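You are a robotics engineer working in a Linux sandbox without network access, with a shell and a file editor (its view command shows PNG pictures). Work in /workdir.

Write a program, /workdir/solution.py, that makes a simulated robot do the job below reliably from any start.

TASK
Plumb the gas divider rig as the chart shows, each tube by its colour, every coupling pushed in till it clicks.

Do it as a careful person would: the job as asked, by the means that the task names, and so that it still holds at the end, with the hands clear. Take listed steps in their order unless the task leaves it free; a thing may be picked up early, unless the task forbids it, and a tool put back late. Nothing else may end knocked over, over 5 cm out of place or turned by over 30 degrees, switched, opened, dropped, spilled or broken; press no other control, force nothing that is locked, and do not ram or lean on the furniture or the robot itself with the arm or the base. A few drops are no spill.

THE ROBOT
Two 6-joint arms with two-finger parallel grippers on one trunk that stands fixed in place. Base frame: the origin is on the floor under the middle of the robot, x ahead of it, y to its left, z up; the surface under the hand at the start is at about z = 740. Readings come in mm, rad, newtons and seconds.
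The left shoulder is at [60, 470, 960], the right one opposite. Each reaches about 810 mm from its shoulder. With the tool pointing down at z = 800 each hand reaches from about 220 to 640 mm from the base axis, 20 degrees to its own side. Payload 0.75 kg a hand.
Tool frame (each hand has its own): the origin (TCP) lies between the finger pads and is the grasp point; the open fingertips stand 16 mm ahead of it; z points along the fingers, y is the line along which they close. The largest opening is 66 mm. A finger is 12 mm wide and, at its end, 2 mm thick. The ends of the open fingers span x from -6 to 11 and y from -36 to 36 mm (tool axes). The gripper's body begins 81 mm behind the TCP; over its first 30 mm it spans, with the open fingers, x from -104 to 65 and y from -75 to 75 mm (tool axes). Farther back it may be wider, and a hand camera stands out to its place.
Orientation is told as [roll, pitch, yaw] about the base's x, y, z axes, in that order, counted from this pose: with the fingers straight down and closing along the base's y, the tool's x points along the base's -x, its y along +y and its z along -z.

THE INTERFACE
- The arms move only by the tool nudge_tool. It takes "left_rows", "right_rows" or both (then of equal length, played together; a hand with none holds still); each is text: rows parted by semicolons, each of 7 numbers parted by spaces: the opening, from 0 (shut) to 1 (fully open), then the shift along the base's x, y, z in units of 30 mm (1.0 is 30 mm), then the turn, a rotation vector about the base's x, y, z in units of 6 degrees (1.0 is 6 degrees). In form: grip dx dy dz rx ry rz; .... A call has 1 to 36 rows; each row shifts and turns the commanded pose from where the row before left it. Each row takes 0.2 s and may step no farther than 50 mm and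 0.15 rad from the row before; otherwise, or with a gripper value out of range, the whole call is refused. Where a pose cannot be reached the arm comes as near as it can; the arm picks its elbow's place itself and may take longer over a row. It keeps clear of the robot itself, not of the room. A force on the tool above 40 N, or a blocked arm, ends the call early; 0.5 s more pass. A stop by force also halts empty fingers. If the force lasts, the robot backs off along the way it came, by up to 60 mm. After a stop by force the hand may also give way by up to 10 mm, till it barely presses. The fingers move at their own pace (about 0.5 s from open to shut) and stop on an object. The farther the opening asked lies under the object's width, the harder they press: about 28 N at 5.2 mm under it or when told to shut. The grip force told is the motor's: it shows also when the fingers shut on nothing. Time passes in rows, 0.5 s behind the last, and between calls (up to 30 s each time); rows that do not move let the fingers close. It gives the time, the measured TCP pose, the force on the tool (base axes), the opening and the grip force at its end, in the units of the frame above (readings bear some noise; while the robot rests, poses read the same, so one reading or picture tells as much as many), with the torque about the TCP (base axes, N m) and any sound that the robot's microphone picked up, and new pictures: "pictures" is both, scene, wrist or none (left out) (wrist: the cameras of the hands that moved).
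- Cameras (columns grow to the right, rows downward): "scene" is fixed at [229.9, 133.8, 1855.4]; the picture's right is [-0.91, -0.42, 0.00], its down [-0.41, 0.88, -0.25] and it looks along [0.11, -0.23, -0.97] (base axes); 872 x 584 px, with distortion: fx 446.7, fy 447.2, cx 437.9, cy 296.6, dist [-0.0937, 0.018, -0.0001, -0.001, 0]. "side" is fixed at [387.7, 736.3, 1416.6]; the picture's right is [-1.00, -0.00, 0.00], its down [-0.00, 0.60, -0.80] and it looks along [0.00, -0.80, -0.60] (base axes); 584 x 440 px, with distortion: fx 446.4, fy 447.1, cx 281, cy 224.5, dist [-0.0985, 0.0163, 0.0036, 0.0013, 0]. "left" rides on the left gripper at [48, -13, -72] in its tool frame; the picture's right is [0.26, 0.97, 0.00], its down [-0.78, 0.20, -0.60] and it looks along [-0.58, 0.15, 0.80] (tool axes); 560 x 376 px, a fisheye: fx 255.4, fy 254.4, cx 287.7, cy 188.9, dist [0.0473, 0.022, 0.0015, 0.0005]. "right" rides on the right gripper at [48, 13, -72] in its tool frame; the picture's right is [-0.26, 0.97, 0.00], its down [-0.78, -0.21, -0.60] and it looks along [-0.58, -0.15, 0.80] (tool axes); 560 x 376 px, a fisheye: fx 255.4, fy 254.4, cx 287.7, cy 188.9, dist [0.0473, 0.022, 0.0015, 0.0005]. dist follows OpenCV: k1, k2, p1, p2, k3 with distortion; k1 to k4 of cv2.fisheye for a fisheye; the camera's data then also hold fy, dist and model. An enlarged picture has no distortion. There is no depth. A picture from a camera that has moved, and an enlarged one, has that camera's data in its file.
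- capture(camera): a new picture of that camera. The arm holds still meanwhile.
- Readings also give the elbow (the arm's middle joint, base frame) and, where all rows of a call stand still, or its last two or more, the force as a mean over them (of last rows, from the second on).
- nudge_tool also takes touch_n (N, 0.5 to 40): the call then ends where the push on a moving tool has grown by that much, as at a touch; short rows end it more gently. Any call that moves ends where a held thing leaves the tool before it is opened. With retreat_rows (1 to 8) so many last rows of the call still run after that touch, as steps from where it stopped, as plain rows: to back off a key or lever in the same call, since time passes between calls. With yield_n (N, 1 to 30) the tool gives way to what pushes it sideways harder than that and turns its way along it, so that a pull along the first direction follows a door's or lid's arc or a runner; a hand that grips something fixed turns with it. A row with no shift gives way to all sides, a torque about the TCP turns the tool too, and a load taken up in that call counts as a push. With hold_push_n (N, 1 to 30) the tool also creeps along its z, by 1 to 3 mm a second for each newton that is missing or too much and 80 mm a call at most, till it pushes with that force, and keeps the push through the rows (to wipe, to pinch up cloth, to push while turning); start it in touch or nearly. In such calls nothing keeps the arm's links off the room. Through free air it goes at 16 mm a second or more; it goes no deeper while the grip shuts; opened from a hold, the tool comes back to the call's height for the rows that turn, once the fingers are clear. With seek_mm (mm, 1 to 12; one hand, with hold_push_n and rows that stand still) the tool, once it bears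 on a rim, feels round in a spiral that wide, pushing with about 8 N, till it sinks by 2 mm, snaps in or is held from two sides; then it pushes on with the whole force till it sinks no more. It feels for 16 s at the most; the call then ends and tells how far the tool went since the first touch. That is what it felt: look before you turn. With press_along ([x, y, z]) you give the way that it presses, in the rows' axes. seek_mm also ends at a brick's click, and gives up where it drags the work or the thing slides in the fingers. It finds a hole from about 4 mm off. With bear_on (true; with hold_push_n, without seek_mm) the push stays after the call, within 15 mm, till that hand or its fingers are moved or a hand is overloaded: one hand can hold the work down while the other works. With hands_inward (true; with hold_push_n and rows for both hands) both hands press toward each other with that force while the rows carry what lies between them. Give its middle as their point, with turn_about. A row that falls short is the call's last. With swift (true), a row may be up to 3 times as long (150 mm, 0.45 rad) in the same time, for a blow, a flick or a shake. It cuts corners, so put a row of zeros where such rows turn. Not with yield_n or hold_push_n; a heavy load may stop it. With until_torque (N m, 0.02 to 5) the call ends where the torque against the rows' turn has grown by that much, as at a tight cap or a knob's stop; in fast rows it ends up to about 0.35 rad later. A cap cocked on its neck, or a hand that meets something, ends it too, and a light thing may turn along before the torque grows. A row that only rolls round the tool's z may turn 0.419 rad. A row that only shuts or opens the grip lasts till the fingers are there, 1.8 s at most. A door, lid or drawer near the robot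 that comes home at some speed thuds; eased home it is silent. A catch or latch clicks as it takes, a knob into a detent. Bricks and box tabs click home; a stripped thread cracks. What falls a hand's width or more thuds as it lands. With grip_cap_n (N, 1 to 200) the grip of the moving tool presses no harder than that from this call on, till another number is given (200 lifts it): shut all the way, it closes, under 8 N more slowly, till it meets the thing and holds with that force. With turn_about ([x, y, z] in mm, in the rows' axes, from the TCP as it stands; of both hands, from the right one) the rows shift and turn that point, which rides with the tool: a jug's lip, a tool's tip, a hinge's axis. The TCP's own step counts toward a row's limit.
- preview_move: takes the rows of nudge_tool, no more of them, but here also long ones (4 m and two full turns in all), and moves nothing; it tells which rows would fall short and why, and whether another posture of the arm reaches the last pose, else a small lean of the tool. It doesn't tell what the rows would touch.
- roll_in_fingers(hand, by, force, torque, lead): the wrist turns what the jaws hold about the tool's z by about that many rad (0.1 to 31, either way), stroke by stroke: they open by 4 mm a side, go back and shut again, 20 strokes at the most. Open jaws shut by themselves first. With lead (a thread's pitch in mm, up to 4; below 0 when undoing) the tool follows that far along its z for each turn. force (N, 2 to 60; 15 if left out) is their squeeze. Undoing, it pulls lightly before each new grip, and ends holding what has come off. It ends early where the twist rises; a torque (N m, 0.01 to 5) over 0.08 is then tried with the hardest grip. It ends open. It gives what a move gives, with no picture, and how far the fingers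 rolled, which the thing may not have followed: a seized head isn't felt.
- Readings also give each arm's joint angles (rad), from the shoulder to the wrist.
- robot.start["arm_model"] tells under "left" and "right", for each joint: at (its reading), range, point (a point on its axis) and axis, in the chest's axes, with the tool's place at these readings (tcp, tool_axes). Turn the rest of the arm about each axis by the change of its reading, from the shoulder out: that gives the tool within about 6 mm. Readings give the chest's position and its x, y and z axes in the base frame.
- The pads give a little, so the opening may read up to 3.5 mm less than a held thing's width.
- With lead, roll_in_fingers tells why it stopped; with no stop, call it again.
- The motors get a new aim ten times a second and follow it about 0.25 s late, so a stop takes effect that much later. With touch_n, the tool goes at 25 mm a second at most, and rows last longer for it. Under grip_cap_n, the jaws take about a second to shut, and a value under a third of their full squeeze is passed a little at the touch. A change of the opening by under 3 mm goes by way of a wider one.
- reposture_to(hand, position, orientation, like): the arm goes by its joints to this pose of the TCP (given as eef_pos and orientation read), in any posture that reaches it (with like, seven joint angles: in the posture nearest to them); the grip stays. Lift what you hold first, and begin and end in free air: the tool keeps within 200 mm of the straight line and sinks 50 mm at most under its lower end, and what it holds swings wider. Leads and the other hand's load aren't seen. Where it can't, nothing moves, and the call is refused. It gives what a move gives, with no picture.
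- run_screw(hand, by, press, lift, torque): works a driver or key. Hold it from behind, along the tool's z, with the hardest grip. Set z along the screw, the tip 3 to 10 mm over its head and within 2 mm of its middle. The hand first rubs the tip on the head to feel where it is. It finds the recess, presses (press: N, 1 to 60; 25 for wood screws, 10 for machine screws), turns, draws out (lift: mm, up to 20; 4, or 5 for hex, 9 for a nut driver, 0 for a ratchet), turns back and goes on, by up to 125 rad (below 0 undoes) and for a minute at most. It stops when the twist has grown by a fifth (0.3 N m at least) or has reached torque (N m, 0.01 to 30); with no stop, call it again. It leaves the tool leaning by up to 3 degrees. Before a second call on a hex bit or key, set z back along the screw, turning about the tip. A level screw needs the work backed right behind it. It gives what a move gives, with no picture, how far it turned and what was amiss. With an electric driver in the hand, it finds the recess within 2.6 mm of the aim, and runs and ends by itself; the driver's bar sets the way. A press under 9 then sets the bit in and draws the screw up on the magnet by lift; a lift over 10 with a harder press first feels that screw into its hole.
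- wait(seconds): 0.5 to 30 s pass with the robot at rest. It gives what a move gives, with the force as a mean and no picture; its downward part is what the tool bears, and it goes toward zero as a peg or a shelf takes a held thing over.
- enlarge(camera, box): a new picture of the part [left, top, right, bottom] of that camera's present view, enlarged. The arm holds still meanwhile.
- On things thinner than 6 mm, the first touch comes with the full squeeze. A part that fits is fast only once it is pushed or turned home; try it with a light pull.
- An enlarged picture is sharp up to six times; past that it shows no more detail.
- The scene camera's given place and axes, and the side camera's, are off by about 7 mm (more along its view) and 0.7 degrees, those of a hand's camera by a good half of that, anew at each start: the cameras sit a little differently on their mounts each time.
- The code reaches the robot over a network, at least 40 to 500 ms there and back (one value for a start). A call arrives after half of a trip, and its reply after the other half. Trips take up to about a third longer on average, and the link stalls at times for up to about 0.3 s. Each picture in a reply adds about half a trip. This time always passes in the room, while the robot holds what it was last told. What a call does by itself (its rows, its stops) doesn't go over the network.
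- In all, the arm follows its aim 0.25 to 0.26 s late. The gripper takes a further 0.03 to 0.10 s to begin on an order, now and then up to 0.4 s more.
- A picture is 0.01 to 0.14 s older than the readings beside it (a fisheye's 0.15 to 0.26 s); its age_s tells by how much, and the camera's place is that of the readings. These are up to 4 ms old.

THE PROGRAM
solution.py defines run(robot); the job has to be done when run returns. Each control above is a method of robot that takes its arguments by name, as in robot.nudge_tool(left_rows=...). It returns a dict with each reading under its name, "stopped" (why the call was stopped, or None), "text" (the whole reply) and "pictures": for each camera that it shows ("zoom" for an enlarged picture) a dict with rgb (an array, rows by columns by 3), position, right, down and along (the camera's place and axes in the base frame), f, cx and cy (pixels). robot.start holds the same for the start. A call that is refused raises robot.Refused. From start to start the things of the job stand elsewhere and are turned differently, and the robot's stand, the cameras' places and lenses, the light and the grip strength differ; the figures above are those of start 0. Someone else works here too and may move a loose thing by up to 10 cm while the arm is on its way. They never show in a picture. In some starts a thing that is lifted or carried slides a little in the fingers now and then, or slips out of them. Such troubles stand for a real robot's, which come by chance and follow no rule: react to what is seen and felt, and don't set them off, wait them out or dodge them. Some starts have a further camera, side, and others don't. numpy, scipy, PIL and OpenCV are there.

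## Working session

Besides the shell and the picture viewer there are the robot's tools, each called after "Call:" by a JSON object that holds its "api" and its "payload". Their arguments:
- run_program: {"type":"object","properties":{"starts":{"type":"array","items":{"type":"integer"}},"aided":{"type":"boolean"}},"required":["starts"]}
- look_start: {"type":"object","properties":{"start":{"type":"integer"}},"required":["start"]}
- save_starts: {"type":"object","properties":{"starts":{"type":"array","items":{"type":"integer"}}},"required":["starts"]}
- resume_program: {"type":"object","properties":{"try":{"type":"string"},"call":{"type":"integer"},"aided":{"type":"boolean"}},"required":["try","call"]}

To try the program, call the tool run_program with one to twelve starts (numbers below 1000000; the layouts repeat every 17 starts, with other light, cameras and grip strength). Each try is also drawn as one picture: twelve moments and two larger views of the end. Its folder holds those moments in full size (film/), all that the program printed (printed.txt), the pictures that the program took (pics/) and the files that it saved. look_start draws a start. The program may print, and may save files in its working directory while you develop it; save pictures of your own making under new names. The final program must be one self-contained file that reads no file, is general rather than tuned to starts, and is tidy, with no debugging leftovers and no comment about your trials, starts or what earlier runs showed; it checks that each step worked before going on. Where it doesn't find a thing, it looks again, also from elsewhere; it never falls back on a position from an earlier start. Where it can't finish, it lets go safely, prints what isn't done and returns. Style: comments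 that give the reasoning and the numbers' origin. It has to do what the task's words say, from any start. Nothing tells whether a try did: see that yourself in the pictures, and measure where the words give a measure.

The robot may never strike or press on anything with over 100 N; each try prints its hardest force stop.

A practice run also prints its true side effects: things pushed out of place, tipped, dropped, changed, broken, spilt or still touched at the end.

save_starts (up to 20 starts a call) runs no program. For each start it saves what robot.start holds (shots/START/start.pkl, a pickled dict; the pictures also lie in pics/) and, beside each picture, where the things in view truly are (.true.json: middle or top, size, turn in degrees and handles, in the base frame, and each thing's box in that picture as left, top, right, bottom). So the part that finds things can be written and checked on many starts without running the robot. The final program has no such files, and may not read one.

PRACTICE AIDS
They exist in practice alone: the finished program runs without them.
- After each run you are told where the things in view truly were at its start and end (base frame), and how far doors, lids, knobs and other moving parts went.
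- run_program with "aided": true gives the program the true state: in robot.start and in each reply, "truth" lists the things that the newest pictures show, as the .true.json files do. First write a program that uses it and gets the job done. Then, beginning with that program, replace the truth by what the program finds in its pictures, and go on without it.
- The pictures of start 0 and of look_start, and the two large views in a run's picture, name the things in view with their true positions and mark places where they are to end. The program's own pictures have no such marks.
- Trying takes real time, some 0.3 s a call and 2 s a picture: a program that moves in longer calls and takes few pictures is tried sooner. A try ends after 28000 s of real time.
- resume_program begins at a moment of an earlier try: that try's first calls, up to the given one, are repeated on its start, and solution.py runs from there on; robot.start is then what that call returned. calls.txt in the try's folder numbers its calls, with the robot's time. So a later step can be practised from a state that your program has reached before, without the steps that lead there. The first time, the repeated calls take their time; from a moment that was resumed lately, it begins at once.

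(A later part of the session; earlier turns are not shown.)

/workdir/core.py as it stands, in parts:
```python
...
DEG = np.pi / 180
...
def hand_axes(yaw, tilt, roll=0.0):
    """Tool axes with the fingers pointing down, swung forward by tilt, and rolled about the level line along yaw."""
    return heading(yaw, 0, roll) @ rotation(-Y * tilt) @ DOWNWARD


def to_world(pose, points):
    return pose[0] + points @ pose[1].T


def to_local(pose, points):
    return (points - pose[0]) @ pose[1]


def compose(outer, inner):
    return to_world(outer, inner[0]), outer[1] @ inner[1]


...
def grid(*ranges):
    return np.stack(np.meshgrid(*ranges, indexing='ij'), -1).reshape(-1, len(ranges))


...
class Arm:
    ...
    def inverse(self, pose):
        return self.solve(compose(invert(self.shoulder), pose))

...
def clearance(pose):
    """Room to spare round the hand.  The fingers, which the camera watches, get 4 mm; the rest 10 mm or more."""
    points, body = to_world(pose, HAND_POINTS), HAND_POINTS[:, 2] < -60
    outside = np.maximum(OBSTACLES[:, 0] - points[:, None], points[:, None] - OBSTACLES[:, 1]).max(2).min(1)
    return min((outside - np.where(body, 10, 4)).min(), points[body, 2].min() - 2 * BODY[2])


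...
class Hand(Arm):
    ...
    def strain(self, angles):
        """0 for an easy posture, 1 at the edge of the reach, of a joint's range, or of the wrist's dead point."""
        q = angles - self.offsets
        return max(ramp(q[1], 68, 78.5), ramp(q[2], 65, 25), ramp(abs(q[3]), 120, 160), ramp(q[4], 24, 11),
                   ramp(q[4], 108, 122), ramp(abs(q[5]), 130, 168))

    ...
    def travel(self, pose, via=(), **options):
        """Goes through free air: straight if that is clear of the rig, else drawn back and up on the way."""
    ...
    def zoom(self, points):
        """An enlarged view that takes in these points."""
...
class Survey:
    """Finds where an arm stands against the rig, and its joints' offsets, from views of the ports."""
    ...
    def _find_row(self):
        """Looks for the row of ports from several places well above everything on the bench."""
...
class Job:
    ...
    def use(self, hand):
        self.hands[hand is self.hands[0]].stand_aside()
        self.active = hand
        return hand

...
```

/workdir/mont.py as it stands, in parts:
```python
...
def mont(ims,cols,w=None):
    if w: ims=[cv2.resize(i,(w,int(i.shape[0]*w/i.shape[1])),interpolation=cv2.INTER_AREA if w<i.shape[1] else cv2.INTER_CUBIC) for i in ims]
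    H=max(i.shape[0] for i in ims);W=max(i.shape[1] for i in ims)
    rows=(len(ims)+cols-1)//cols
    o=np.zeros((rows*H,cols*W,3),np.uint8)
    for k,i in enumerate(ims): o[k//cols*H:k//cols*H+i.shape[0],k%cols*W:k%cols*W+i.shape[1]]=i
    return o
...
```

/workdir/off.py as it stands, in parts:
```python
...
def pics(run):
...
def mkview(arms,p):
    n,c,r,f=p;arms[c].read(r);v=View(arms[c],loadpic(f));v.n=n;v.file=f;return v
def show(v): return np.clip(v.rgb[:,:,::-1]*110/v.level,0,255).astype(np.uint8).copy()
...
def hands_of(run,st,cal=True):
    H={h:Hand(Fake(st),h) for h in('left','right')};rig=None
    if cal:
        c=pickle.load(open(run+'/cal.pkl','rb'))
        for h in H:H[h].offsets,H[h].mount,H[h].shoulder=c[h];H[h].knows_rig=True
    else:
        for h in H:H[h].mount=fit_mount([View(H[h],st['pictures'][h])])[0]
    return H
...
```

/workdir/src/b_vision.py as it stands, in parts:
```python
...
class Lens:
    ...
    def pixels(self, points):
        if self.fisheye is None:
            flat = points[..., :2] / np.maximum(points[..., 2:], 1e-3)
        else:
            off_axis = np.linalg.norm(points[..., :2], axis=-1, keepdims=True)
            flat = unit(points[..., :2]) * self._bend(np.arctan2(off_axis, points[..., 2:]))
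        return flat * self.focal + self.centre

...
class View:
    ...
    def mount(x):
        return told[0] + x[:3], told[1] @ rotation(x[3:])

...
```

View /workdir/v/a.png

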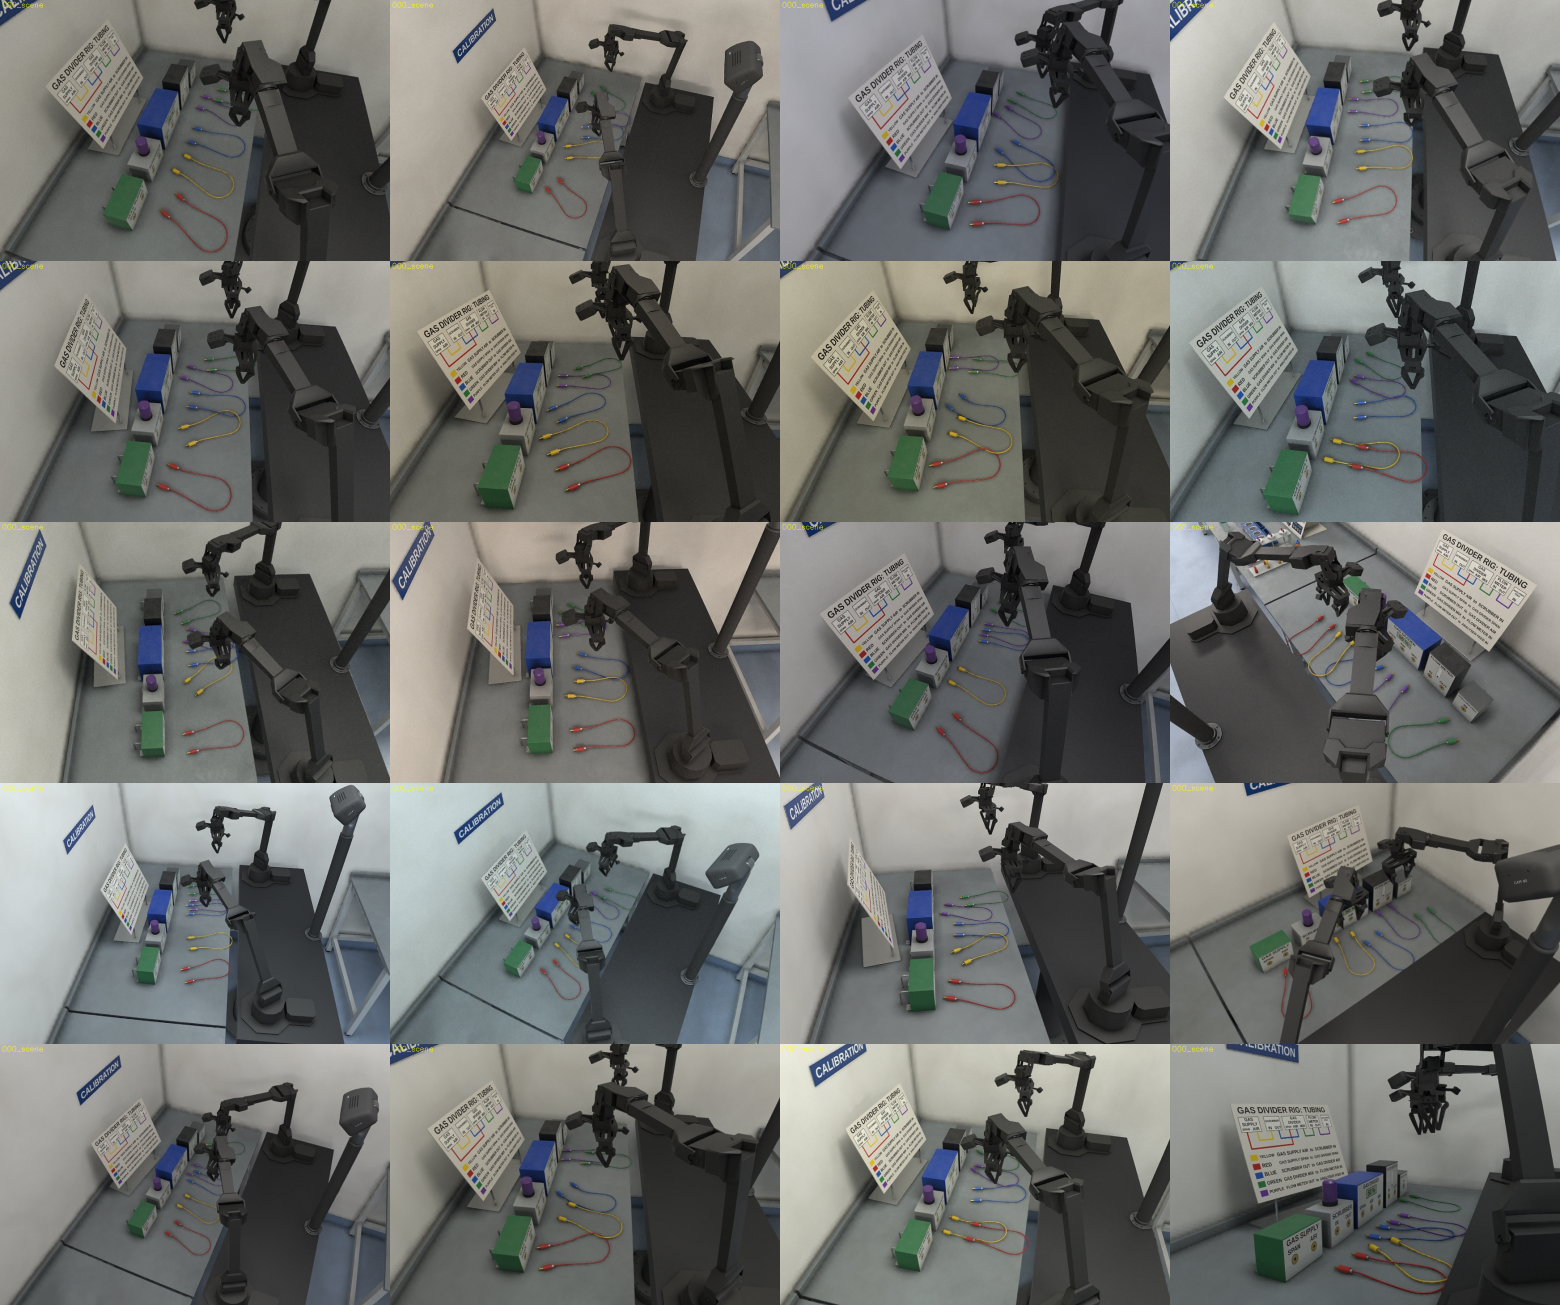

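```bash
cd /workdir && cat > t26.py <<'E'
from t17 import *
for run in ('runs/020_start37','runs/020_start38'):
    st,lg,P=pics(run);H=hands_of(run,st)
    for h in H.values():
      for y in (-376,-250,-500):
        for yaw in (-165,165,):
            pose=np.array([-200,y+h.side*60,280]),hand_axes(h.side*yaw*DEG,-25*DEG)
            q=h.inverse(pose);print(h.name,y,yaw,(q/DEG).round(),round(h.strain(q),2),round(clearance(pose)),(pose[1]@h.mount[1])[:,2].round(2),to_world(pose,h.mount[0]).round())
E
python3 t26.py
```

```text
left -376 -165 [-70.  69.   0.  26. 107. 104.] 1.64 156 [-0.14 -0.2  -0.97] [-191. -299.  367.]
left -376 165 [-68.  67.   0.  20.  97. 132.] 1.64 156 [-0.22 -0.11 -0.97] [-183. -306.  367.]
left -250 -165 [-65.  40.  48.  25.  87. 100.] 0.44 156 [-0.14 -0.2  -0.97] [-191. -173.  367.]
left -250 165 [-62.  32.  62.  19.  70. 129.] 0.08 156 [-0.22 -0.11 -0.97] [-183. -180.  367.]
left -500 -165 [-73.  72.   0.  26. 106. 100.] 1.64 156 [-0.14 -0.2  -0.97] [-191. -423.  367.]
left -500 165 [-72.  71.   0.  21.  95. 127.] 1.64 156 [-0.22 -0.11 -0.97] [-183. -430.  367.]
right -376 -165 [  53.   13.   87.  -25.   72. -105.] 0.0 156 [-0.14  0.19 -0.97] [-188. -452.  364.]
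right -376 165 [  49.    7.   95.  -16.   58. -140.] 0.15 156 [-0.22  0.09 -0.97] [-182. -443.  364.]
right -250 -165 [  63.   34.   58.  -25.   83. -100.] 0.16 156 [-0.14  0.19 -0.97] [-188. -326.  364.]
right -250 165 [  60.   26.   70.  -19.   67. -130.] 0.0 156 [-0.22  0.09 -0.97] [-182. -317.  364.]
right -500 -165 [  38.   -4.  105.  -22.   64. -120.] 0.0 156 [-0.14  0.19 -0.97] [-188. -576.  364.]
right -500 165 [  30.   -8.  110.   -8.   55. -162.] 0.73 156 [-0.22  0.09 -0.97] [-182. -567.  364.]
left -376 -165 [-68.  32.  63.  25.  83.  94.] 0.05 156 [-0.14 -0.2  -0.97] [-188. -296.  365.]
left -376 165 [-66.  24.  75.  21.  67. 123.] 0.0 156 [-0.22 -0.1  -0.97] [-180. -305.  365.]
left -250 -165 [-60.  10.  93.  25.  72.  98.] 0.0 156 [-0.14 -0.2  -0.97] [-188. -170.  365.]
left -250 165 [-56.   3. 100.  19.  59. 131.] 0.16 156 [-0.22 -0.1  -0.97] [-180. -179.  365.]
left -500 -165 [-73.  68.   0.  26. 109. 102.] 1.63 156 [-0.14 -0.2  -0.97] [-188. -420.  365.]
left -500 165 [-71.  51.  31.  20.  84. 124.] 0.86 156 [-0.22 -0.1  -0.97] [-180. -429.  365.]
right -376 -165 [ 68.  34.  59. -25.  85. -95.] 0.15 156 [-0.14  0.19 -0.97] [-194. -456.  371.]
right -376 165 [  66.   26.   72.  -21.   68. -124.] 0.0 156 [-0.22  0.1  -0.97] [-184. -450.  371.]
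right -250 -165 [  73.   68.    0.  -26.  109. -102.] 1.62 156 [-0.14  0.19 -0.97] [-194. -330.  371.]
right -250 165 [  72.   57.   19.  -20.   89. -126.] 1.14 156 [-0.22  0.1  -0.97] [-184. -324.  371.]
right -500 -165 [ 61.  12.  90. -25.  74. -98.] 0.0 156 [-0.14  0.19 -0.97] [-194. -580.  371.]
right -500 165 [  57.    5.   98.  -19.   60. -131.] 0.0 156 [-0.22  0.1  -0.97] [-184. -574.  371.]
```

```bash
cd /workdir && cat > t26.py <<'E'
from t17 import *
for run in ('runs/020_start37','runs/020_start38'):
    st,lg,P=pics(run);H=hands_of(run,st)
    for h in H.values():
      for y in (-376,-250,-500):
        for x,z,tilt in ((-100,340,65),(-100,400,55)):
            pose=np.array([x,y+h.side*110,z]),hand_axes(-h.side*25*DEG,tilt*DEG)
            cam=compose(pose,h.mount);px=h.lens.pixels(to_local(cam,np.array([[280,y+300,290],[280,y,290],[280,y-300,290],[260,y,200]])))
            q=h.inverse(pose);print(h.name,y,tilt,(q/DEG).round(),round(h.strain(q),2),round(clearance(pose)),cam[0].round(),px.round().tolist())
E
python3 t26.py
```

```text
left -376 65 [-62.  38.  59.  59.  39. -69.] 0.16 152 [-185. -242.  327.] [[461.0, 167.0], [302.0, 124.0], [181.0, 102.0], [311.0, 76.0]]
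left -376 55 [-60.  43.  33.  34.  59. -41.] 0.8 191 [-186. -241.  402.] [[457.0, 159.0], [300.0, 129.0], [179.0, 116.0], [307.0, 83.0]]
left -250 65 [-52.  18.  89.  68.  27. -78.] 0.0 152 [-185. -116.  327.] [[461.0, 167.0], [302.0, 124.0], [181.0, 102.0], [311.0, 76.0]]
left -250 55 [-51.  18.  71.  32.  43. -40.] 0.0 191 [-186. -115.  402.] [[457.0, 159.0], [300.0, 129.0], [179.0, 116.0], [307.0, 83.0]]
left -500 65 [-67.  71.   0.  45.  60. -47.] 1.64 152 [-185. -366.  327.] [[461.0, 167.0], [302.0, 124.0], [181.0, 102.0], [311.0, 76.0]]
left -500 55 [-66.  64.   0.  34.  72. -38.] 1.64 191 [-186. -365.  402.] [[457.0, 159.0], [300.0, 129.0], [179.0, 116.0], [307.0, 83.0]]
right -376 65 [ 32.  -2. 111. -45.   8.  48.] 1.35 150 [-181. -511.  324.] [[392.0, 101.0], [271.0, 125.0], [111.0, 170.0], [262.0, 76.0]]
right -376 55 [31. -2. 93. -9. 34. 11.] 0.0 191 [-182. -511.  399.] [[393.0, 115.0], [273.0, 130.0], [115.0, 162.0], [266.0, 83.0]]
right -250 65 [ 49.  13.  94. -68.  24.  76.] 0.18 150 [-181. -385.  324.] [[392.0, 101.0], [271.0, 125.0], [111.0, 170.0], [262.0, 76.0]]
right -250 55 [ 48.  14.  76. -29.  41.  36.] 0.0 191 [-182. -385.  399.] [[393.0, 115.0], [273.0, 130.0], [115.0, 162.0], [266.0, 83.0]]
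right -500 65 [  5.  -9. 118.  67.  20. -75.] 0.47 150 [-181. -635.  324.] [[392.0, 101.0], [271.0, 125.0], [111.0, 170.0], [262.0, 76.0]]
right -500 55 [  6.  -9. 100.  25.  38. -31.] 0.0 191 [-182. -635.  399.] [[393.0, 115.0], [273.0, 130.0], [115.0, 162.0], [266.0, 83.0]]
left -376 65 [-56.  10. 100.  74.  29. -86.] 0.0 152 [-184. -244.  323.] [[463.0, 169.0], [304.0, 125.0], [183.0, 102.0], [313.0, 76.0]]
left -376 55 [-54.  10.  83.  36.  43. -46.] 0.0 191 [-185. -244.  398.] [[460.0, 161.0], [302.0, 130.0], [181.0, 116.0], [309.0, 83.0]]
left -250 65 [-39.  -7. 118.  67.  14. -72.] 0.76 152 [-184. -118.  323.] [[463.0, 169.0], [304.0, 125.0], [183.0, 102.0], [313.0, 76.0]]
left -250 55 [-38.  -7. 100.  19.  35. -23.] 0.0 191 [-185. -118.  398.] [[460.0, 161.0], [302.0, 130.0], [181.0, 116.0], [309.0, 83.0]]
left -500 65 [-65.  30.  73.  66.  39. -79.] 0.0 152 [-184. -368.  323.] [[463.0, 169.0], [304.0, 125.0], [183.0, 102.0], [313.0, 76.0]]
left -500 55 [-63.  31.  53.  39.  54. -50.] 0.29 191 [-185. -368.  398.] [[460.0, 161.0], [302.0, 130.0], [181.0, 116.0], [309.0, 83.0]]
right -376 65 [ 57.  12.  97. -72.  30.  85.] 0.0 150 [-190. -508.  329.] [[391.0, 102.0], [270.0, 123.0], [112.0, 165.0], [262.0, 75.0]]
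right -376 55 [ 55.  12.  80. -36.  44.  46.] 0.0 191 [-190. -509.  405.] [[393.0, 115.0], [273.0, 128.0], [116.0, 157.0], [266.0, 82.0]]
right -250 65 [ 65.  32.  69. -64.  41.  77.] 0.0 150 [-190. -382.  329.] [[391.0, 102.0], [270.0, 123.0], [112.0, 165.0], [262.0, 75.0]]
right -250 55 [ 64.  34.  48. -38.  56.  48.] 0.42 191 [-190. -383.  405.] [[393.0, 115.0], [273.0, 128.0], [116.0, 157.0], [266.0, 82.0]]
right -500 65 [ 41.  -6. 116. -68.  15.  74.] 0.64 150 [-190. -632.  329.] [[391.0, 102.0], [270.0, 123.0], [112.0, 165.0], [262.0, 75.0]]
right -500 55 [ 40.  -6.  98. -21.  35.  26.] 0.0 191 [-190. -633.  405.] [[393.0, 115.0], [273.0, 128.0], [116.0, 157.0], [266.0, 82.0]]
```

```bash
cd /workdir && cat core.py > solution.py && cat >> solution.py <<'E'

def run(robot):
    import sys,pickle; sys.path.insert(0, '/workdir'); from dev import Log; out = sys.stdout; sys.stdout = open('dbg.txt', 'w', buffering=1); robot = Log(robot)
    job=Job(robot);V=[]
    hand=job.use(job.hands[1]);s=Survey(hand);hand.grip=0.;s._find_row()
    for y in (-376,-250,-500):
        pose=np.array([-100,y+hand.side*110,400]),hand_axes(-hand.side*25*DEG,55*DEG)
        if hand.strain(hand.inverse(pose))<1:
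            hand.travel(pose,rest=2);v=hand.zoom(grid([280],[y-330,y+330],[200,380]));print('CH',robot.n)
    pickle.dump({h.name: (h.offsets, h.mount, h.shoulder) for h in job.hands}, open('cal.pkl', 'wb'))
E
```

```text
(no output)
```

Call:
{"api": "run_program", "payload": {"starts": [0,5,7,14,57,59,63]}}

```text
start 0: the program ran to its end; ended at 15 s after 8 calls; force stops 0; side effects: none; picture: runs/023_start0/film.png
truly, at the start (base frame, mm): yellow tube middle [294.0, 86.0, 744.0]; yellow coupling middle [407.0, 167.0, 747.0], turned -69.0 degrees; yellow coupling middle [435.0, 91.0, 747.0], turned -74.0 degrees; red tube middle [271.0, 234.0, 743.0]; red coupling middle [393.0, 302.0, 747.0], turned -78.0 degrees; red coupling middle [410.0, 223.0, 747.0], turned -78.0 degrees; blue tube middle [328.0, -10.0, 743.0]; blue coupling middle [467.0, -3.0, 747.0], turned -102.0 degrees; blue coupling middle [448.0, -81.0, 747.0], turned -104.0 degrees; green tube middle [353.0, -384.0, 743.0]; green coupling middle [492.0, -402.0, 747.0], turned -114.0 degrees; green coupling middle [459.0, -476.0, 747.0], turned -114.0 degrees; purple tube middle [326.0, -203.0, 743.0]; purple coupling middle [450.0, -139.0, 747.0], turned -79.0 degrees; purple coupling middle [465.0, -217.0, 747.0], turned -79.0 degrees
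truly, at the end (base frame, mm): yellow tube middle [294.0, 86.0, 744.0]; yellow coupling middle [407.0, 167.0, 747.0], turned -69.0 degrees; yellow coupling middle [435.0, 91.0, 747.0], turned -74.0 degrees; red tube middle [271.0, 234.0, 743.0]; red coupling middle [393.0, 302.0, 747.0], turned -78.0 degrees; red coupling middle [410.0, 223.0, 747.0], turned -78.0 degrees; blue tube middle [328.0, -10.0, 743.0]; blue coupling middle [467.0, -3.0, 747.0], turned -102.0 degrees; blue coupling middle [448.0, -81.0, 747.0], turned -104.0 degrees; green tube middle [353.0, -384.0, 743.0]; green coupling middle [492.0, -402.0, 747.0], turned -114.0 degrees; green coupling middle [459.0, -476.0, 747.0], turned -114.0 degrees; purple tube middle [326.0, -203.0, 743.0]; purple coupling middle [450.0, -139.0, 747.0], turned -79.0 degrees; purple coupling middle [465.0, -217.0, 747.0], turned -79.0 degrees; bridge tube middle [358.0, 830.0, 773.0], turned -90.0 degrees

start 5: the program ran to its end; ended at 16 s after 8 calls; force stops 0; side effects: none; picture: runs/023_start5/film.png
truly, at the start (base frame, mm): yellow tube middle [305.0, 54.0, 743.0]; yellow coupling middle [426.0, 124.0, 747.0], turned -77.0 degrees; yellow coupling middle [444.0, 46.0, 747.0], turned -77.0 degrees; red tube middle [360.0, 257.0, 743.0]; red coupling middle [467.0, 347.0, 747.0], turned -67.0 degrees; red coupling middle [499.0, 273.0, 747.0], turned -67.0 degrees; blue tube middle [306.0, -77.0, 743.0]; blue coupling middle [432.0, -15.0, 747.0], turned -80.0 degrees; blue coupling middle [445.0, -94.0, 747.0], turned -80.0 degrees; green tube middle [343.0, -384.0, 743.0]; green coupling middle [460.0, -308.0, 747.0], turned -74.0 degrees; green coupling middle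 [483.0, -385.0, 747.0], turned -74.0 degrees; purple tube middle [380.0, -221.0, 743.0]; purple coupling middle [511.0, -171.0, 747.0], turned -86.0 degrees; purple coupling middle [517.0, -250.0, 747.0], turned -86.0 degrees
truly, at the end (base frame, mm): yellow tube middle [305.0, 54.0, 743.0]; yellow coupling middle [426.0, 124.0, 747.0], turned -77.0 degrees; yellow coupling middle [444.0, 46.0, 747.0], turned -77.0 degrees; red tube middle [360.0, 257.0, 743.0]; red coupling middle [467.0, 347.0, 747.0], turned -67.0 degrees; red coupling middle [499.0, 273.0, 747.0], turned -67.0 degrees; blue tube middle [306.0, -77.0, 743.0]; blue coupling middle [432.0, -15.0, 747.0], turned -80.0 degrees; blue coupling middle [445.0, -94.0, 747.0], turned -80.0 degrees; green tube middle [343.0, -384.0, 743.0]; green coupling middle [460.0, -308.0, 747.0], turned -74.0 degrees; green coupling middle [483.0, -385.0, 747.0], turned -74.0 degrees; purple tube middle [380.0, -221.0, 743.0]; purple coupling middle [511.0, -171.0, 747.0], turned -86.0 degrees; purple coupling middle [517.0, -250.0, 747.0], turned -86.0 degrees; bridge tube middle [358.0, 830.0, 773.0], turned -90.0 degrees

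start 7: the program ran to its end; ended at 14 s after 8 calls; force stops 0; side effects: none; picture: runs/023_start7/film.png
truly, at the start (base frame, mm): yellow tube middle [381.0, 15.0, 743.0]; yellow coupling middle [480.0, 114.0, 747.0], turned -62.0 degrees; yellow coupling middle [518.0, 43.0, 747.0], turned -62.0 degrees; red tube middle [308.0, 143.0, 743.0]; red coupling middle [406.0, 243.0, 747.0], turned -61.0 degrees; red coupling middle [445.0, 173.0, 747.0], turned -61.0 degrees; blue tube middle [386.0, -154.0, 743.0]; blue coupling middle [471.0, -44.0, 747.0], turned -54.0 degrees; blue coupling middle [518.0, -108.0, 747.0], turned -54.0 degrees; green tube middle [302.0, -458.0, 743.0]; green coupling middle [391.0, -349.0, 747.0], turned -57.0 degrees; green coupling middle [436.0, -417.0, 747.0], turned -56.0 degrees; purple tube middle [367.0, -315.0, 743.0]; purple coupling middle [498.0, -268.0, 747.0], turned -87.0 degrees; purple coupling middle [503.0, -347.0, 747.0], turned -87.0 degrees
truly, at the end (base frame, mm): yellow tube middle [381.0, 15.0, 743.0]; yellow coupling middle [480.0, 114.0, 747.0], turned -62.0 degrees; yellow coupling middle [518.0, 43.0, 747.0], turned -62.0 degrees; red tube middle [308.0, 143.0, 743.0]; red coupling middle [406.0, 243.0, 747.0], turned -61.0 degrees; red coupling middle [445.0, 173.0, 747.0], turned -61.0 degrees; blue tube middle [386.0, -154.0, 743.0]; blue coupling middle [471.0, -44.0, 747.0], turned -54.0 degrees; blue coupling middle [518.0, -108.0, 747.0], turned -54.0 degrees; green tube middle [302.0, -458.0, 743.0]; green coupling middle [391.0, -349.0, 747.0], turned -57.0 degrees; green coupling middle [436.0, -417.0, 747.0], turned -56.0 degrees; purple tube middle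 [367.0, -315.0, 743.0]; purple coupling middle [498.0, -268.0, 747.0], turned -87.0 degrees; purple coupling middle [503.0, -347.0, 747.0], turned -87.0 degrees; bridge tube middle [358.0, 780.0, 773.0], turned -90.0 degrees

start 14: the program ran to its end; ended at 17 s after 8 calls; force stops 0; side effects: none; picture: runs/023_start14/film.png
truly, at the start (base frame, mm): yellow tube middle [331.0, -68.0, 743.0]; yellow coupling middle [412.0, 47.0, 747.0], turned -52.0 degrees; yellow coupling middle [461.0, -16.0, 747.0], turned -52.0 degrees; red tube middle [331.0, 245.0, 743.0]; red coupling middle [455.0, 309.0, 747.0], turned -79.0 degrees; red coupling middle [470.0, 230.0, 747.0], turned -79.0 degrees; blue tube middle [300.0, -155.0, 746.0]; blue coupling middle [430.0, -99.0, 747.0], turned -81.0 degrees; blue coupling middle [436.0, -178.0, 747.0], turned -87.0 degrees; green tube middle [348.0, -452.0, 743.0]; green coupling middle [454.0, -361.0, 747.0], turned -66.0 degrees; green coupling middle [487.0, -434.0, 747.0], turned -66.0 degrees; purple tube middle [312.0, -233.0, 743.0]; purple coupling middle [451.0, -236.0, 747.0], turned -108.0 degrees; purple coupling middle [427.0, -312.0, 747.0], turned -108.0 degrees
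truly, at the end (base frame, mm): yellow tube middle [331.0, -68.0, 743.0]; yellow coupling middle [412.0, 47.0, 747.0], turned -52.0 degrees; yellow coupling middle [461.0, -16.0, 747.0], turned -52.0 degrees; red tube middle [331.0, 245.0, 743.0]; red coupling middle [455.0, 309.0, 747.0], turned -79.0 degrees; red coupling middle [470.0, 230.0, 747.0], turned -79.0 degrees; blue tube middle [300.0, -155.0, 746.0]; blue coupling middle [430.0, -99.0, 747.0], turned -81.0 degrees; blue coupling middle [436.0, -178.0, 747.0], turned -87.0 degrees; green tube middle [348.0, -452.0, 743.0]; green coupling middle [454.0, -361.0, 747.0], turned -66.0 degrees; green coupling middle [487.0, -434.0, 747.0], turned -66.0 degrees; purple tube middle [312.0, -233.0, 743.0]; purple coupling middle [451.0, -236.0, 747.0], turned -108.0 degrees; purple coupling middle [427.0, -312.0, 747.0], turned -108.0 degrees; bridge tube middle [358.0, 780.0, 773.0], turned -90.0 degrees

start 57: the program ran to its end; ended at 15 s after 8 calls; force stops 0; side effects: none; picture: runs/023_start57/film.png
truly, at the start (base frame, mm): yellow tube middle [340.0, 7.0, 744.0]; yellow coupling middle [439.0, 106.0, 747.0], turned -61.0 degrees; yellow coupling middle [476.0, 35.0, 747.0], turned -65.0 degrees; red tube middle [374.0, 275.0, 743.0]; red coupling middle [514.0, 279.0, 747.0], turned -105.0 degrees; red coupling middle [493.0, 202.0, 747.0], turned -105.0 degrees; blue tube middle [321.0, -98.0, 744.0]; blue coupling middle [457.0, -67.0, 747.0], turned -93.0 degrees; blue coupling middle [453.0, -148.0, 747.0], turned -95.0 degrees; green tube middle [267.0, -363.0, 743.0]; green coupling middle [389.0, -298.0, 747.0], turned -80.0 degrees; green coupling middle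 [406.0, -374.0, 747.0], turned -78.0 degrees; purple tube middle [374.0, -232.0, 743.0]; purple coupling middle [514.0, -234.0, 747.0], turned -107.0 degrees; purple coupling middle [490.0, -310.0, 747.0], turned -108.0 degrees
truly, at the end (base frame, mm): yellow tube middle [340.0, 7.0, 744.0]; yellow coupling middle [439.0, 106.0, 747.0], turned -61.0 degrees; yellow coupling middle [476.0, 35.0, 747.0], turned -65.0 degrees; red tube middle [374.0, 275.0, 743.0]; red coupling middle [514.0, 279.0, 747.0], turned -105.0 degrees; red coupling middle [493.0, 202.0, 747.0], turned -105.0 degrees; blue tube middle [321.0, -98.0, 744.0]; blue coupling middle [457.0, -67.0, 747.0], turned -93.0 degrees; blue coupling middle [453.0, -148.0, 747.0], turned -95.0 degrees; green tube middle [267.0, -363.0, 743.0]; green coupling middle [389.0, -298.0, 747.0], turned -80.0 degrees; green coupling middle [406.0, -374.0, 747.0], turned -78.0 degrees; purple tube middle [374.0, -232.0, 743.0]; purple coupling middle [514.0, -234.0, 747.0], turned -107.0 degrees; purple coupling middle [490.0, -310.0, 747.0], turned -108.0 degrees; bridge tube middle [358.0, 780.0, 773.0], turned -90.0 degrees

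start 59: the program ran to its end; ended at 16 s after 8 calls; force stops 0; side effects: none; picture: runs/023_start59/film.png
truly, at the start (base frame, mm): yellow tube middle [384.0, -30.0, 743.0]; yellow coupling middle [524.0, -18.0, 747.0], turned -102.0 degrees; yellow coupling middle [507.0, -97.0, 747.0], turned -102.0 degrees; red tube middle [373.0, 275.0, 743.0]; red coupling middle [510.0, 245.0, 747.0], turned -119.0 degrees; red coupling middle [471.0, 175.0, 747.0], turned -119.0 degrees; blue tube middle [300.0, -168.0, 743.0]; blue coupling middle [428.0, -111.0, 747.0], turned -83.0 degrees; blue coupling middle [438.0, -191.0, 747.0], turned -83.0 degrees; green tube middle [270.0, -430.0, 743.0]; green coupling middle [409.0, -411.0, 747.0], turned -99.0 degrees; green coupling middle [396.0, -490.0, 747.0], turned -99.0 degrees; purple tube middle [403.0, -314.0, 743.0]; purple coupling middle [538.0, -278.0, 747.0], turned -92.0 degrees; purple coupling middle [536.0, -358.0, 747.0], turned -92.0 degrees; tubing chart middle [817.0, -228.0, 931.0], turned -84.0 degrees
truly, at the end (base frame, mm): yellow tube middle [384.0, -30.0, 743.0]; yellow coupling middle [524.0, -18.0, 747.0], turned -102.0 degrees; yellow coupling middle [507.0, -97.0, 747.0], turned -102.0 degrees; red tube middle [373.0, 275.0, 743.0]; red coupling middle [510.0, 245.0, 747.0], turned -119.0 degrees; red coupling middle [471.0, 175.0, 747.0], turned -119.0 degrees; blue tube middle [300.0, -168.0, 743.0]; blue coupling middle [428.0, -111.0, 747.0], turned -83.0 degrees; blue coupling middle [438.0, -191.0, 747.0], turned -83.0 degrees; green tube middle [270.0, -430.0, 743.0]; green coupling middle [409.0, -411.0, 747.0], turned -99.0 degrees; green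 coupling middle [396.0, -490.0, 747.0], turned -99.0 degrees; purple tube middle [403.0, -314.0, 743.0]; purple coupling middle [538.0, -278.0, 747.0], turned -92.0 degrees; purple coupling middle [536.0, -358.0, 747.0], turned -92.0 degrees; bridge tube middle [358.0, 780.0, 773.0], turned -90.0 degrees

start 63: the program ran to its end; ended at 18 s after 8 calls; force stops 0; side effects: none; picture: runs/023_start63/film.png
truly, at the start (base frame, mm): yellow tube middle [275.0, 174.0, 744.0]; yellow coupling middle [409.0, 140.0, 747.0], turned -120.0 degrees; yellow coupling middle [374.0, 73.0, 747.0], turned -118.0 degrees; red tube middle [289.0, 236.0, 744.0]; red coupling middle [425.0, 273.0, 747.0], turned -92.0 degrees; red coupling middle [421.0, 196.0, 747.0], turned -92.0 degrees; blue tube middle [317.0, -13.0, 744.0]; blue coupling middle [439.0, 72.0, 747.0], turned -88.0 degrees; blue coupling middle [442.0, -8.0, 747.0], turned -88.0 degrees; green tube middle [342.0, -317.0, 743.0]; green coupling middle [482.0, -318.0, 747.0], turned -107.0 degrees; green coupling middle [459.0, -394.0, 747.0], turned -107.0 degrees; purple tube middle [290.0, -87.0, 743.0]; purple coupling middle [427.0, -61.0, 747.0], turned -96.0 degrees; purple coupling middle [420.0, -140.0, 747.0], turned -96.0 degrees; tubing chart middle [760.0, -21.0, 931.0], turned -100.0 degrees
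truly, at the end (base frame, mm): yellow tube middle [275.0, 174.0, 744.0]; yellow coupling middle [409.0, 140.0, 747.0], turned -120.0 degrees; yellow coupling middle [374.0, 73.0, 747.0], turned -118.0 degrees; red tube middle [289.0, 236.0, 744.0]; red coupling middle [425.0, 273.0, 747.0], turned -92.0 degrees; red coupling middle [421.0, 196.0, 747.0], turned -92.0 degrees; blue tube middle [317.0, -13.0, 744.0]; blue coupling middle [439.0, 72.0, 747.0], turned -88.0 degrees; blue coupling middle [442.0, -8.0, 747.0], turned -88.0 degrees; green tube middle [342.0, -317.0, 743.0]; green coupling middle [482.0, -318.0, 747.0], turned -107.0 degrees; green coupling middle [459.0, -394.0, 747.0], turned -107.0 degrees; purple tube middle [290.0, -87.0, 743.0]; purple coupling middle [427.0, -61.0, 747.0], turned -96.0 degrees; purple coupling middle [420.0, -140.0, 747.0], turned -96.0 degrees; bridge tube middle [378.0, 830.0, 773.0], turned -90.0 degrees
```

```bash
cd /workdir && cp core.py solution.py && cat > t27.py <<'E'
from t17 import *
ims=[]
for run in sorted(glob.glob('runs/023_start*')):
    st,lg,P=pics(run);H=hands_of(run,st)
    for p in P:
        if p[3].endswith('zoom.png'):
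            v=mkview(H,p);ims.append(show(v)[::-1,::-1])
print(v.rgb.shape,v.lens.focal)
cv2.imwrite('v/a.png',mont(ims,6,260))
E
python3 t27.py
```

```text
(560, 560, 3) [352.5 352.5]
```

View /workdir/v/a.png

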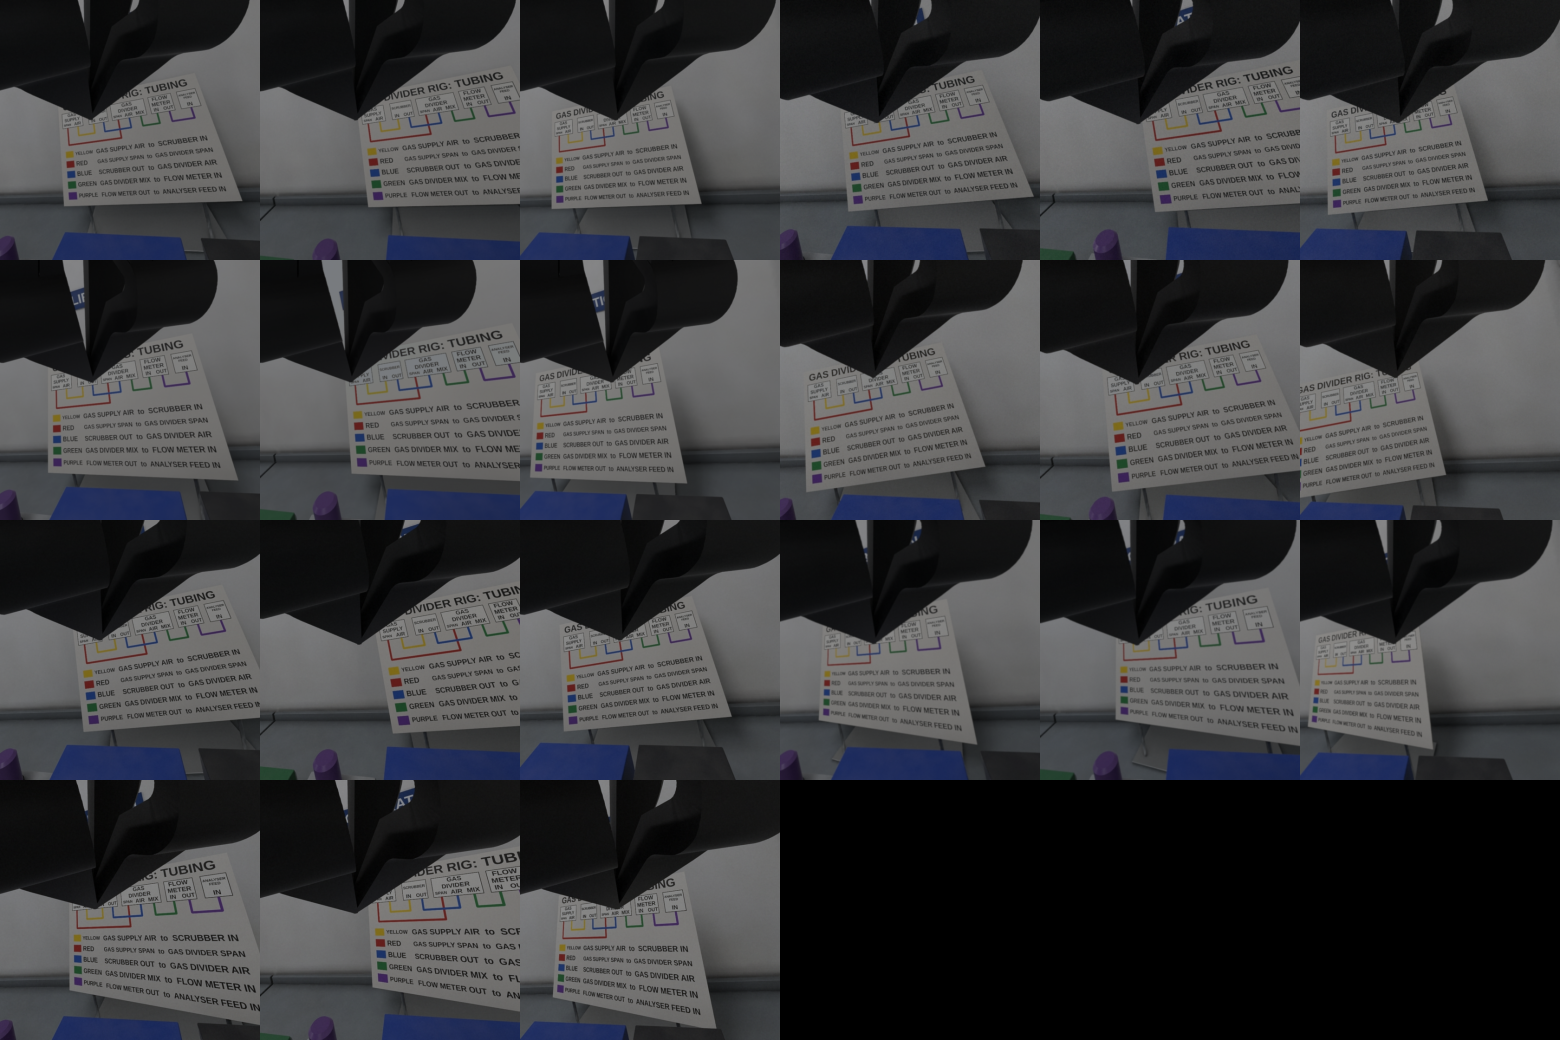

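```bash
cd /workdir && grep -n "CHART\|COLOUR_OF\|seated(\|span(\|plugged" src/*.py | cut -c1-190
```

```text
src/a_base.py:41:CHART = {'yellow': (1, 2), 'red': (0, 4), 'blue': (3, 5), 'green': (6, 7), 'purple': (8, 9)}
src/a_base.py:42:COLOUR_OF = {port: colour for colour in CHART for port in CHART[colour]}
src/b_vision.py:117:        """True on the pixels that may show a tube, lying or plugged in, within this range of y."""
src/e_bench.py:27:def seated(port):
src/e_bench.py:28:    return Coupling(COLOUR_OF[port], np.r_[PORTS[port] - X * BODY[1], 0, 0], port)
src/e_bench.py:101:    home = seated(port)
src/e_bench.py:167:    def __init__(self, views, plugged):
src/e_bench.py:169:        self.plugged = plugged
src/e_bench.py:170:        self.couplings = [seated(port) for port in plugged]
src/e_bench.py:173:        for colour, ports in sorted(CHART.items(), key=lambda tube: tube[0] == 'yellow'):
src/e_bench.py:177:            pairings = (list(zip(ends, free)) for free in itertools.permutations(set(ports) - plugged))
src/e_bench.py:183:        self.tubes = {colour: trace_tube(views, colour, self.couplings) for colour in CHART}
src/e_bench.py:235:        facing = (one.port, other.port) == (CHART[one.colour][1], CHART[other.colour][0])
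src/f_plan.py:6:Jaws = namedtuple('Jaws', 'crowding shift sides height plugged')
src/f_plan.py:15:CARRY = 66.0                # a carried coupling passes over the plugged ones, whose tops are at 47 mm
src/f_plan.py:29:        options.append(Jaws(crowding, shift, sides, -1.0 if room.min() > 11 else 3.0, list(bench.plugged)))
src/f_plan.py:53:def descent_cost(hand, pose, limit, opening=0.0, plugged=()):
src/f_plan.py:54:    """The cost of a posture that the hand comes down on.  The fingers mustn't meet a plugged coupling on the way."""
src/f_plan.py:60:    return np.inf if any((abs(near - PORTS[port, 1]) < BODY[2] + 2).any() for port in plugged) else cost
src/f_plan.py:70:    return min((descent_cost(hand, tool_at(pose, held, twist), limit, spread(jaws, twist).sum(), jaws.plugged)
src/f_plan.py:142:    lanes = grid(np.arange(-100, 0, 10), np.delete(PORTS[:, 1], [coupling.port, *bench.plugged]), [0])
src/f_plan.py:145:        things.append(course(bench, yields_to, seated(yields_to.port).pose))
src/f_plan.py:153:        slack = max(0.7 * TUBE_LENGTH, span(coupling.colour))
src/f_plan.py:155:    for port in bench.plugged - set(CHART[coupling.colour]):
src/f_plan.py:157:        if (np.linalg.norm(bench.tubes[COLOUR_OF[port]] - coupling.middle, axis=1) < 15).any():
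src/f_plan.py:220:            cost = descent_cost(hand, start, 1, TUG_OPENING, bench.plugged) + descent_cost(hand, goal, 1)
src/f_plan.py:230:def span(colour):
src/f_plan.py:231:    return np.ptp(PORTS[list(CHART[colour]), 1])
src/f_plan.py:244:    cost = (choose_jaws(bench, coupling).crowding + 2 * len(in_the_way(bench, coupling, seated(coupling.port).pose))
src/f_plan.py:246:    partner, (left, right) = bench.partner(coupling), CHART[coupling.colour]
src/f_plan.py:251:    bars = span(coupling.colour) > 0.6 * TUBE_LENGTH and set(range(left + 1, right)) - bench.plugged
src/f_plan.py:280:        print('   option %.2f' % costs[end], end.colour, end.middle.round(), end.port, moves[end] and (moves[end].hand.name, round(moves[end].cost, 2)), choose_jaws(bench, 
src/f_plan.py:285:            for other in in_the_way(bench, end, seated(port).pose):
src/g_skills.py:127:        self.colour, self.mouth, self.axes = COLOUR_OF[move.port], PORTS[move.port], move.goal[1]
src/h_job.py:18:        self.plugged = set()            # ports
src/h_job.py:67:            doubtful = {port for port in self.plugged if seems_empty(views, port)}
src/h_job.py:68:            bench = BenchMap(views, self.plugged - doubtful)
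src/h_job.py:74:            if sum(end.short_of(port) > 7 for end in bench.of(COLOUR_OF[port])) == 2:
src/h_job.py:75:                print('The %s coupling has come out of %s.' % (COLOUR_OF[port], PORT_NAMES[port]))
src/h_job.py:76:                self.plugged.remove(port)
src/h_job.py:77:        if bench.plugged != self.plugged:
src/h_job.py:78:            bench = BenchMap(views, set(self.plugged))
src/h_job.py:126:                self.plugged.add(port)
src/h_job.py:138:                if len(self.plugged) == len(PORTS):
src/h_job.py:141:                if len(self.plugged) == len(PORTS):
src/h_job.py:153:        for port in set(COLOUR_OF) - self.plugged:
src/h_job.py:154:            print('Not done: the %s tube is not latched in %s.' % (COLOUR_OF[port], PORT_NAMES[port]))
src/h_job.py:155:        if len(self.plugged) == len(PORTS):
src/h_job.py:172:    print(len(job.plugged), 'plugged; setbacks', job.tries['setbacks'], file=out)  #D
```

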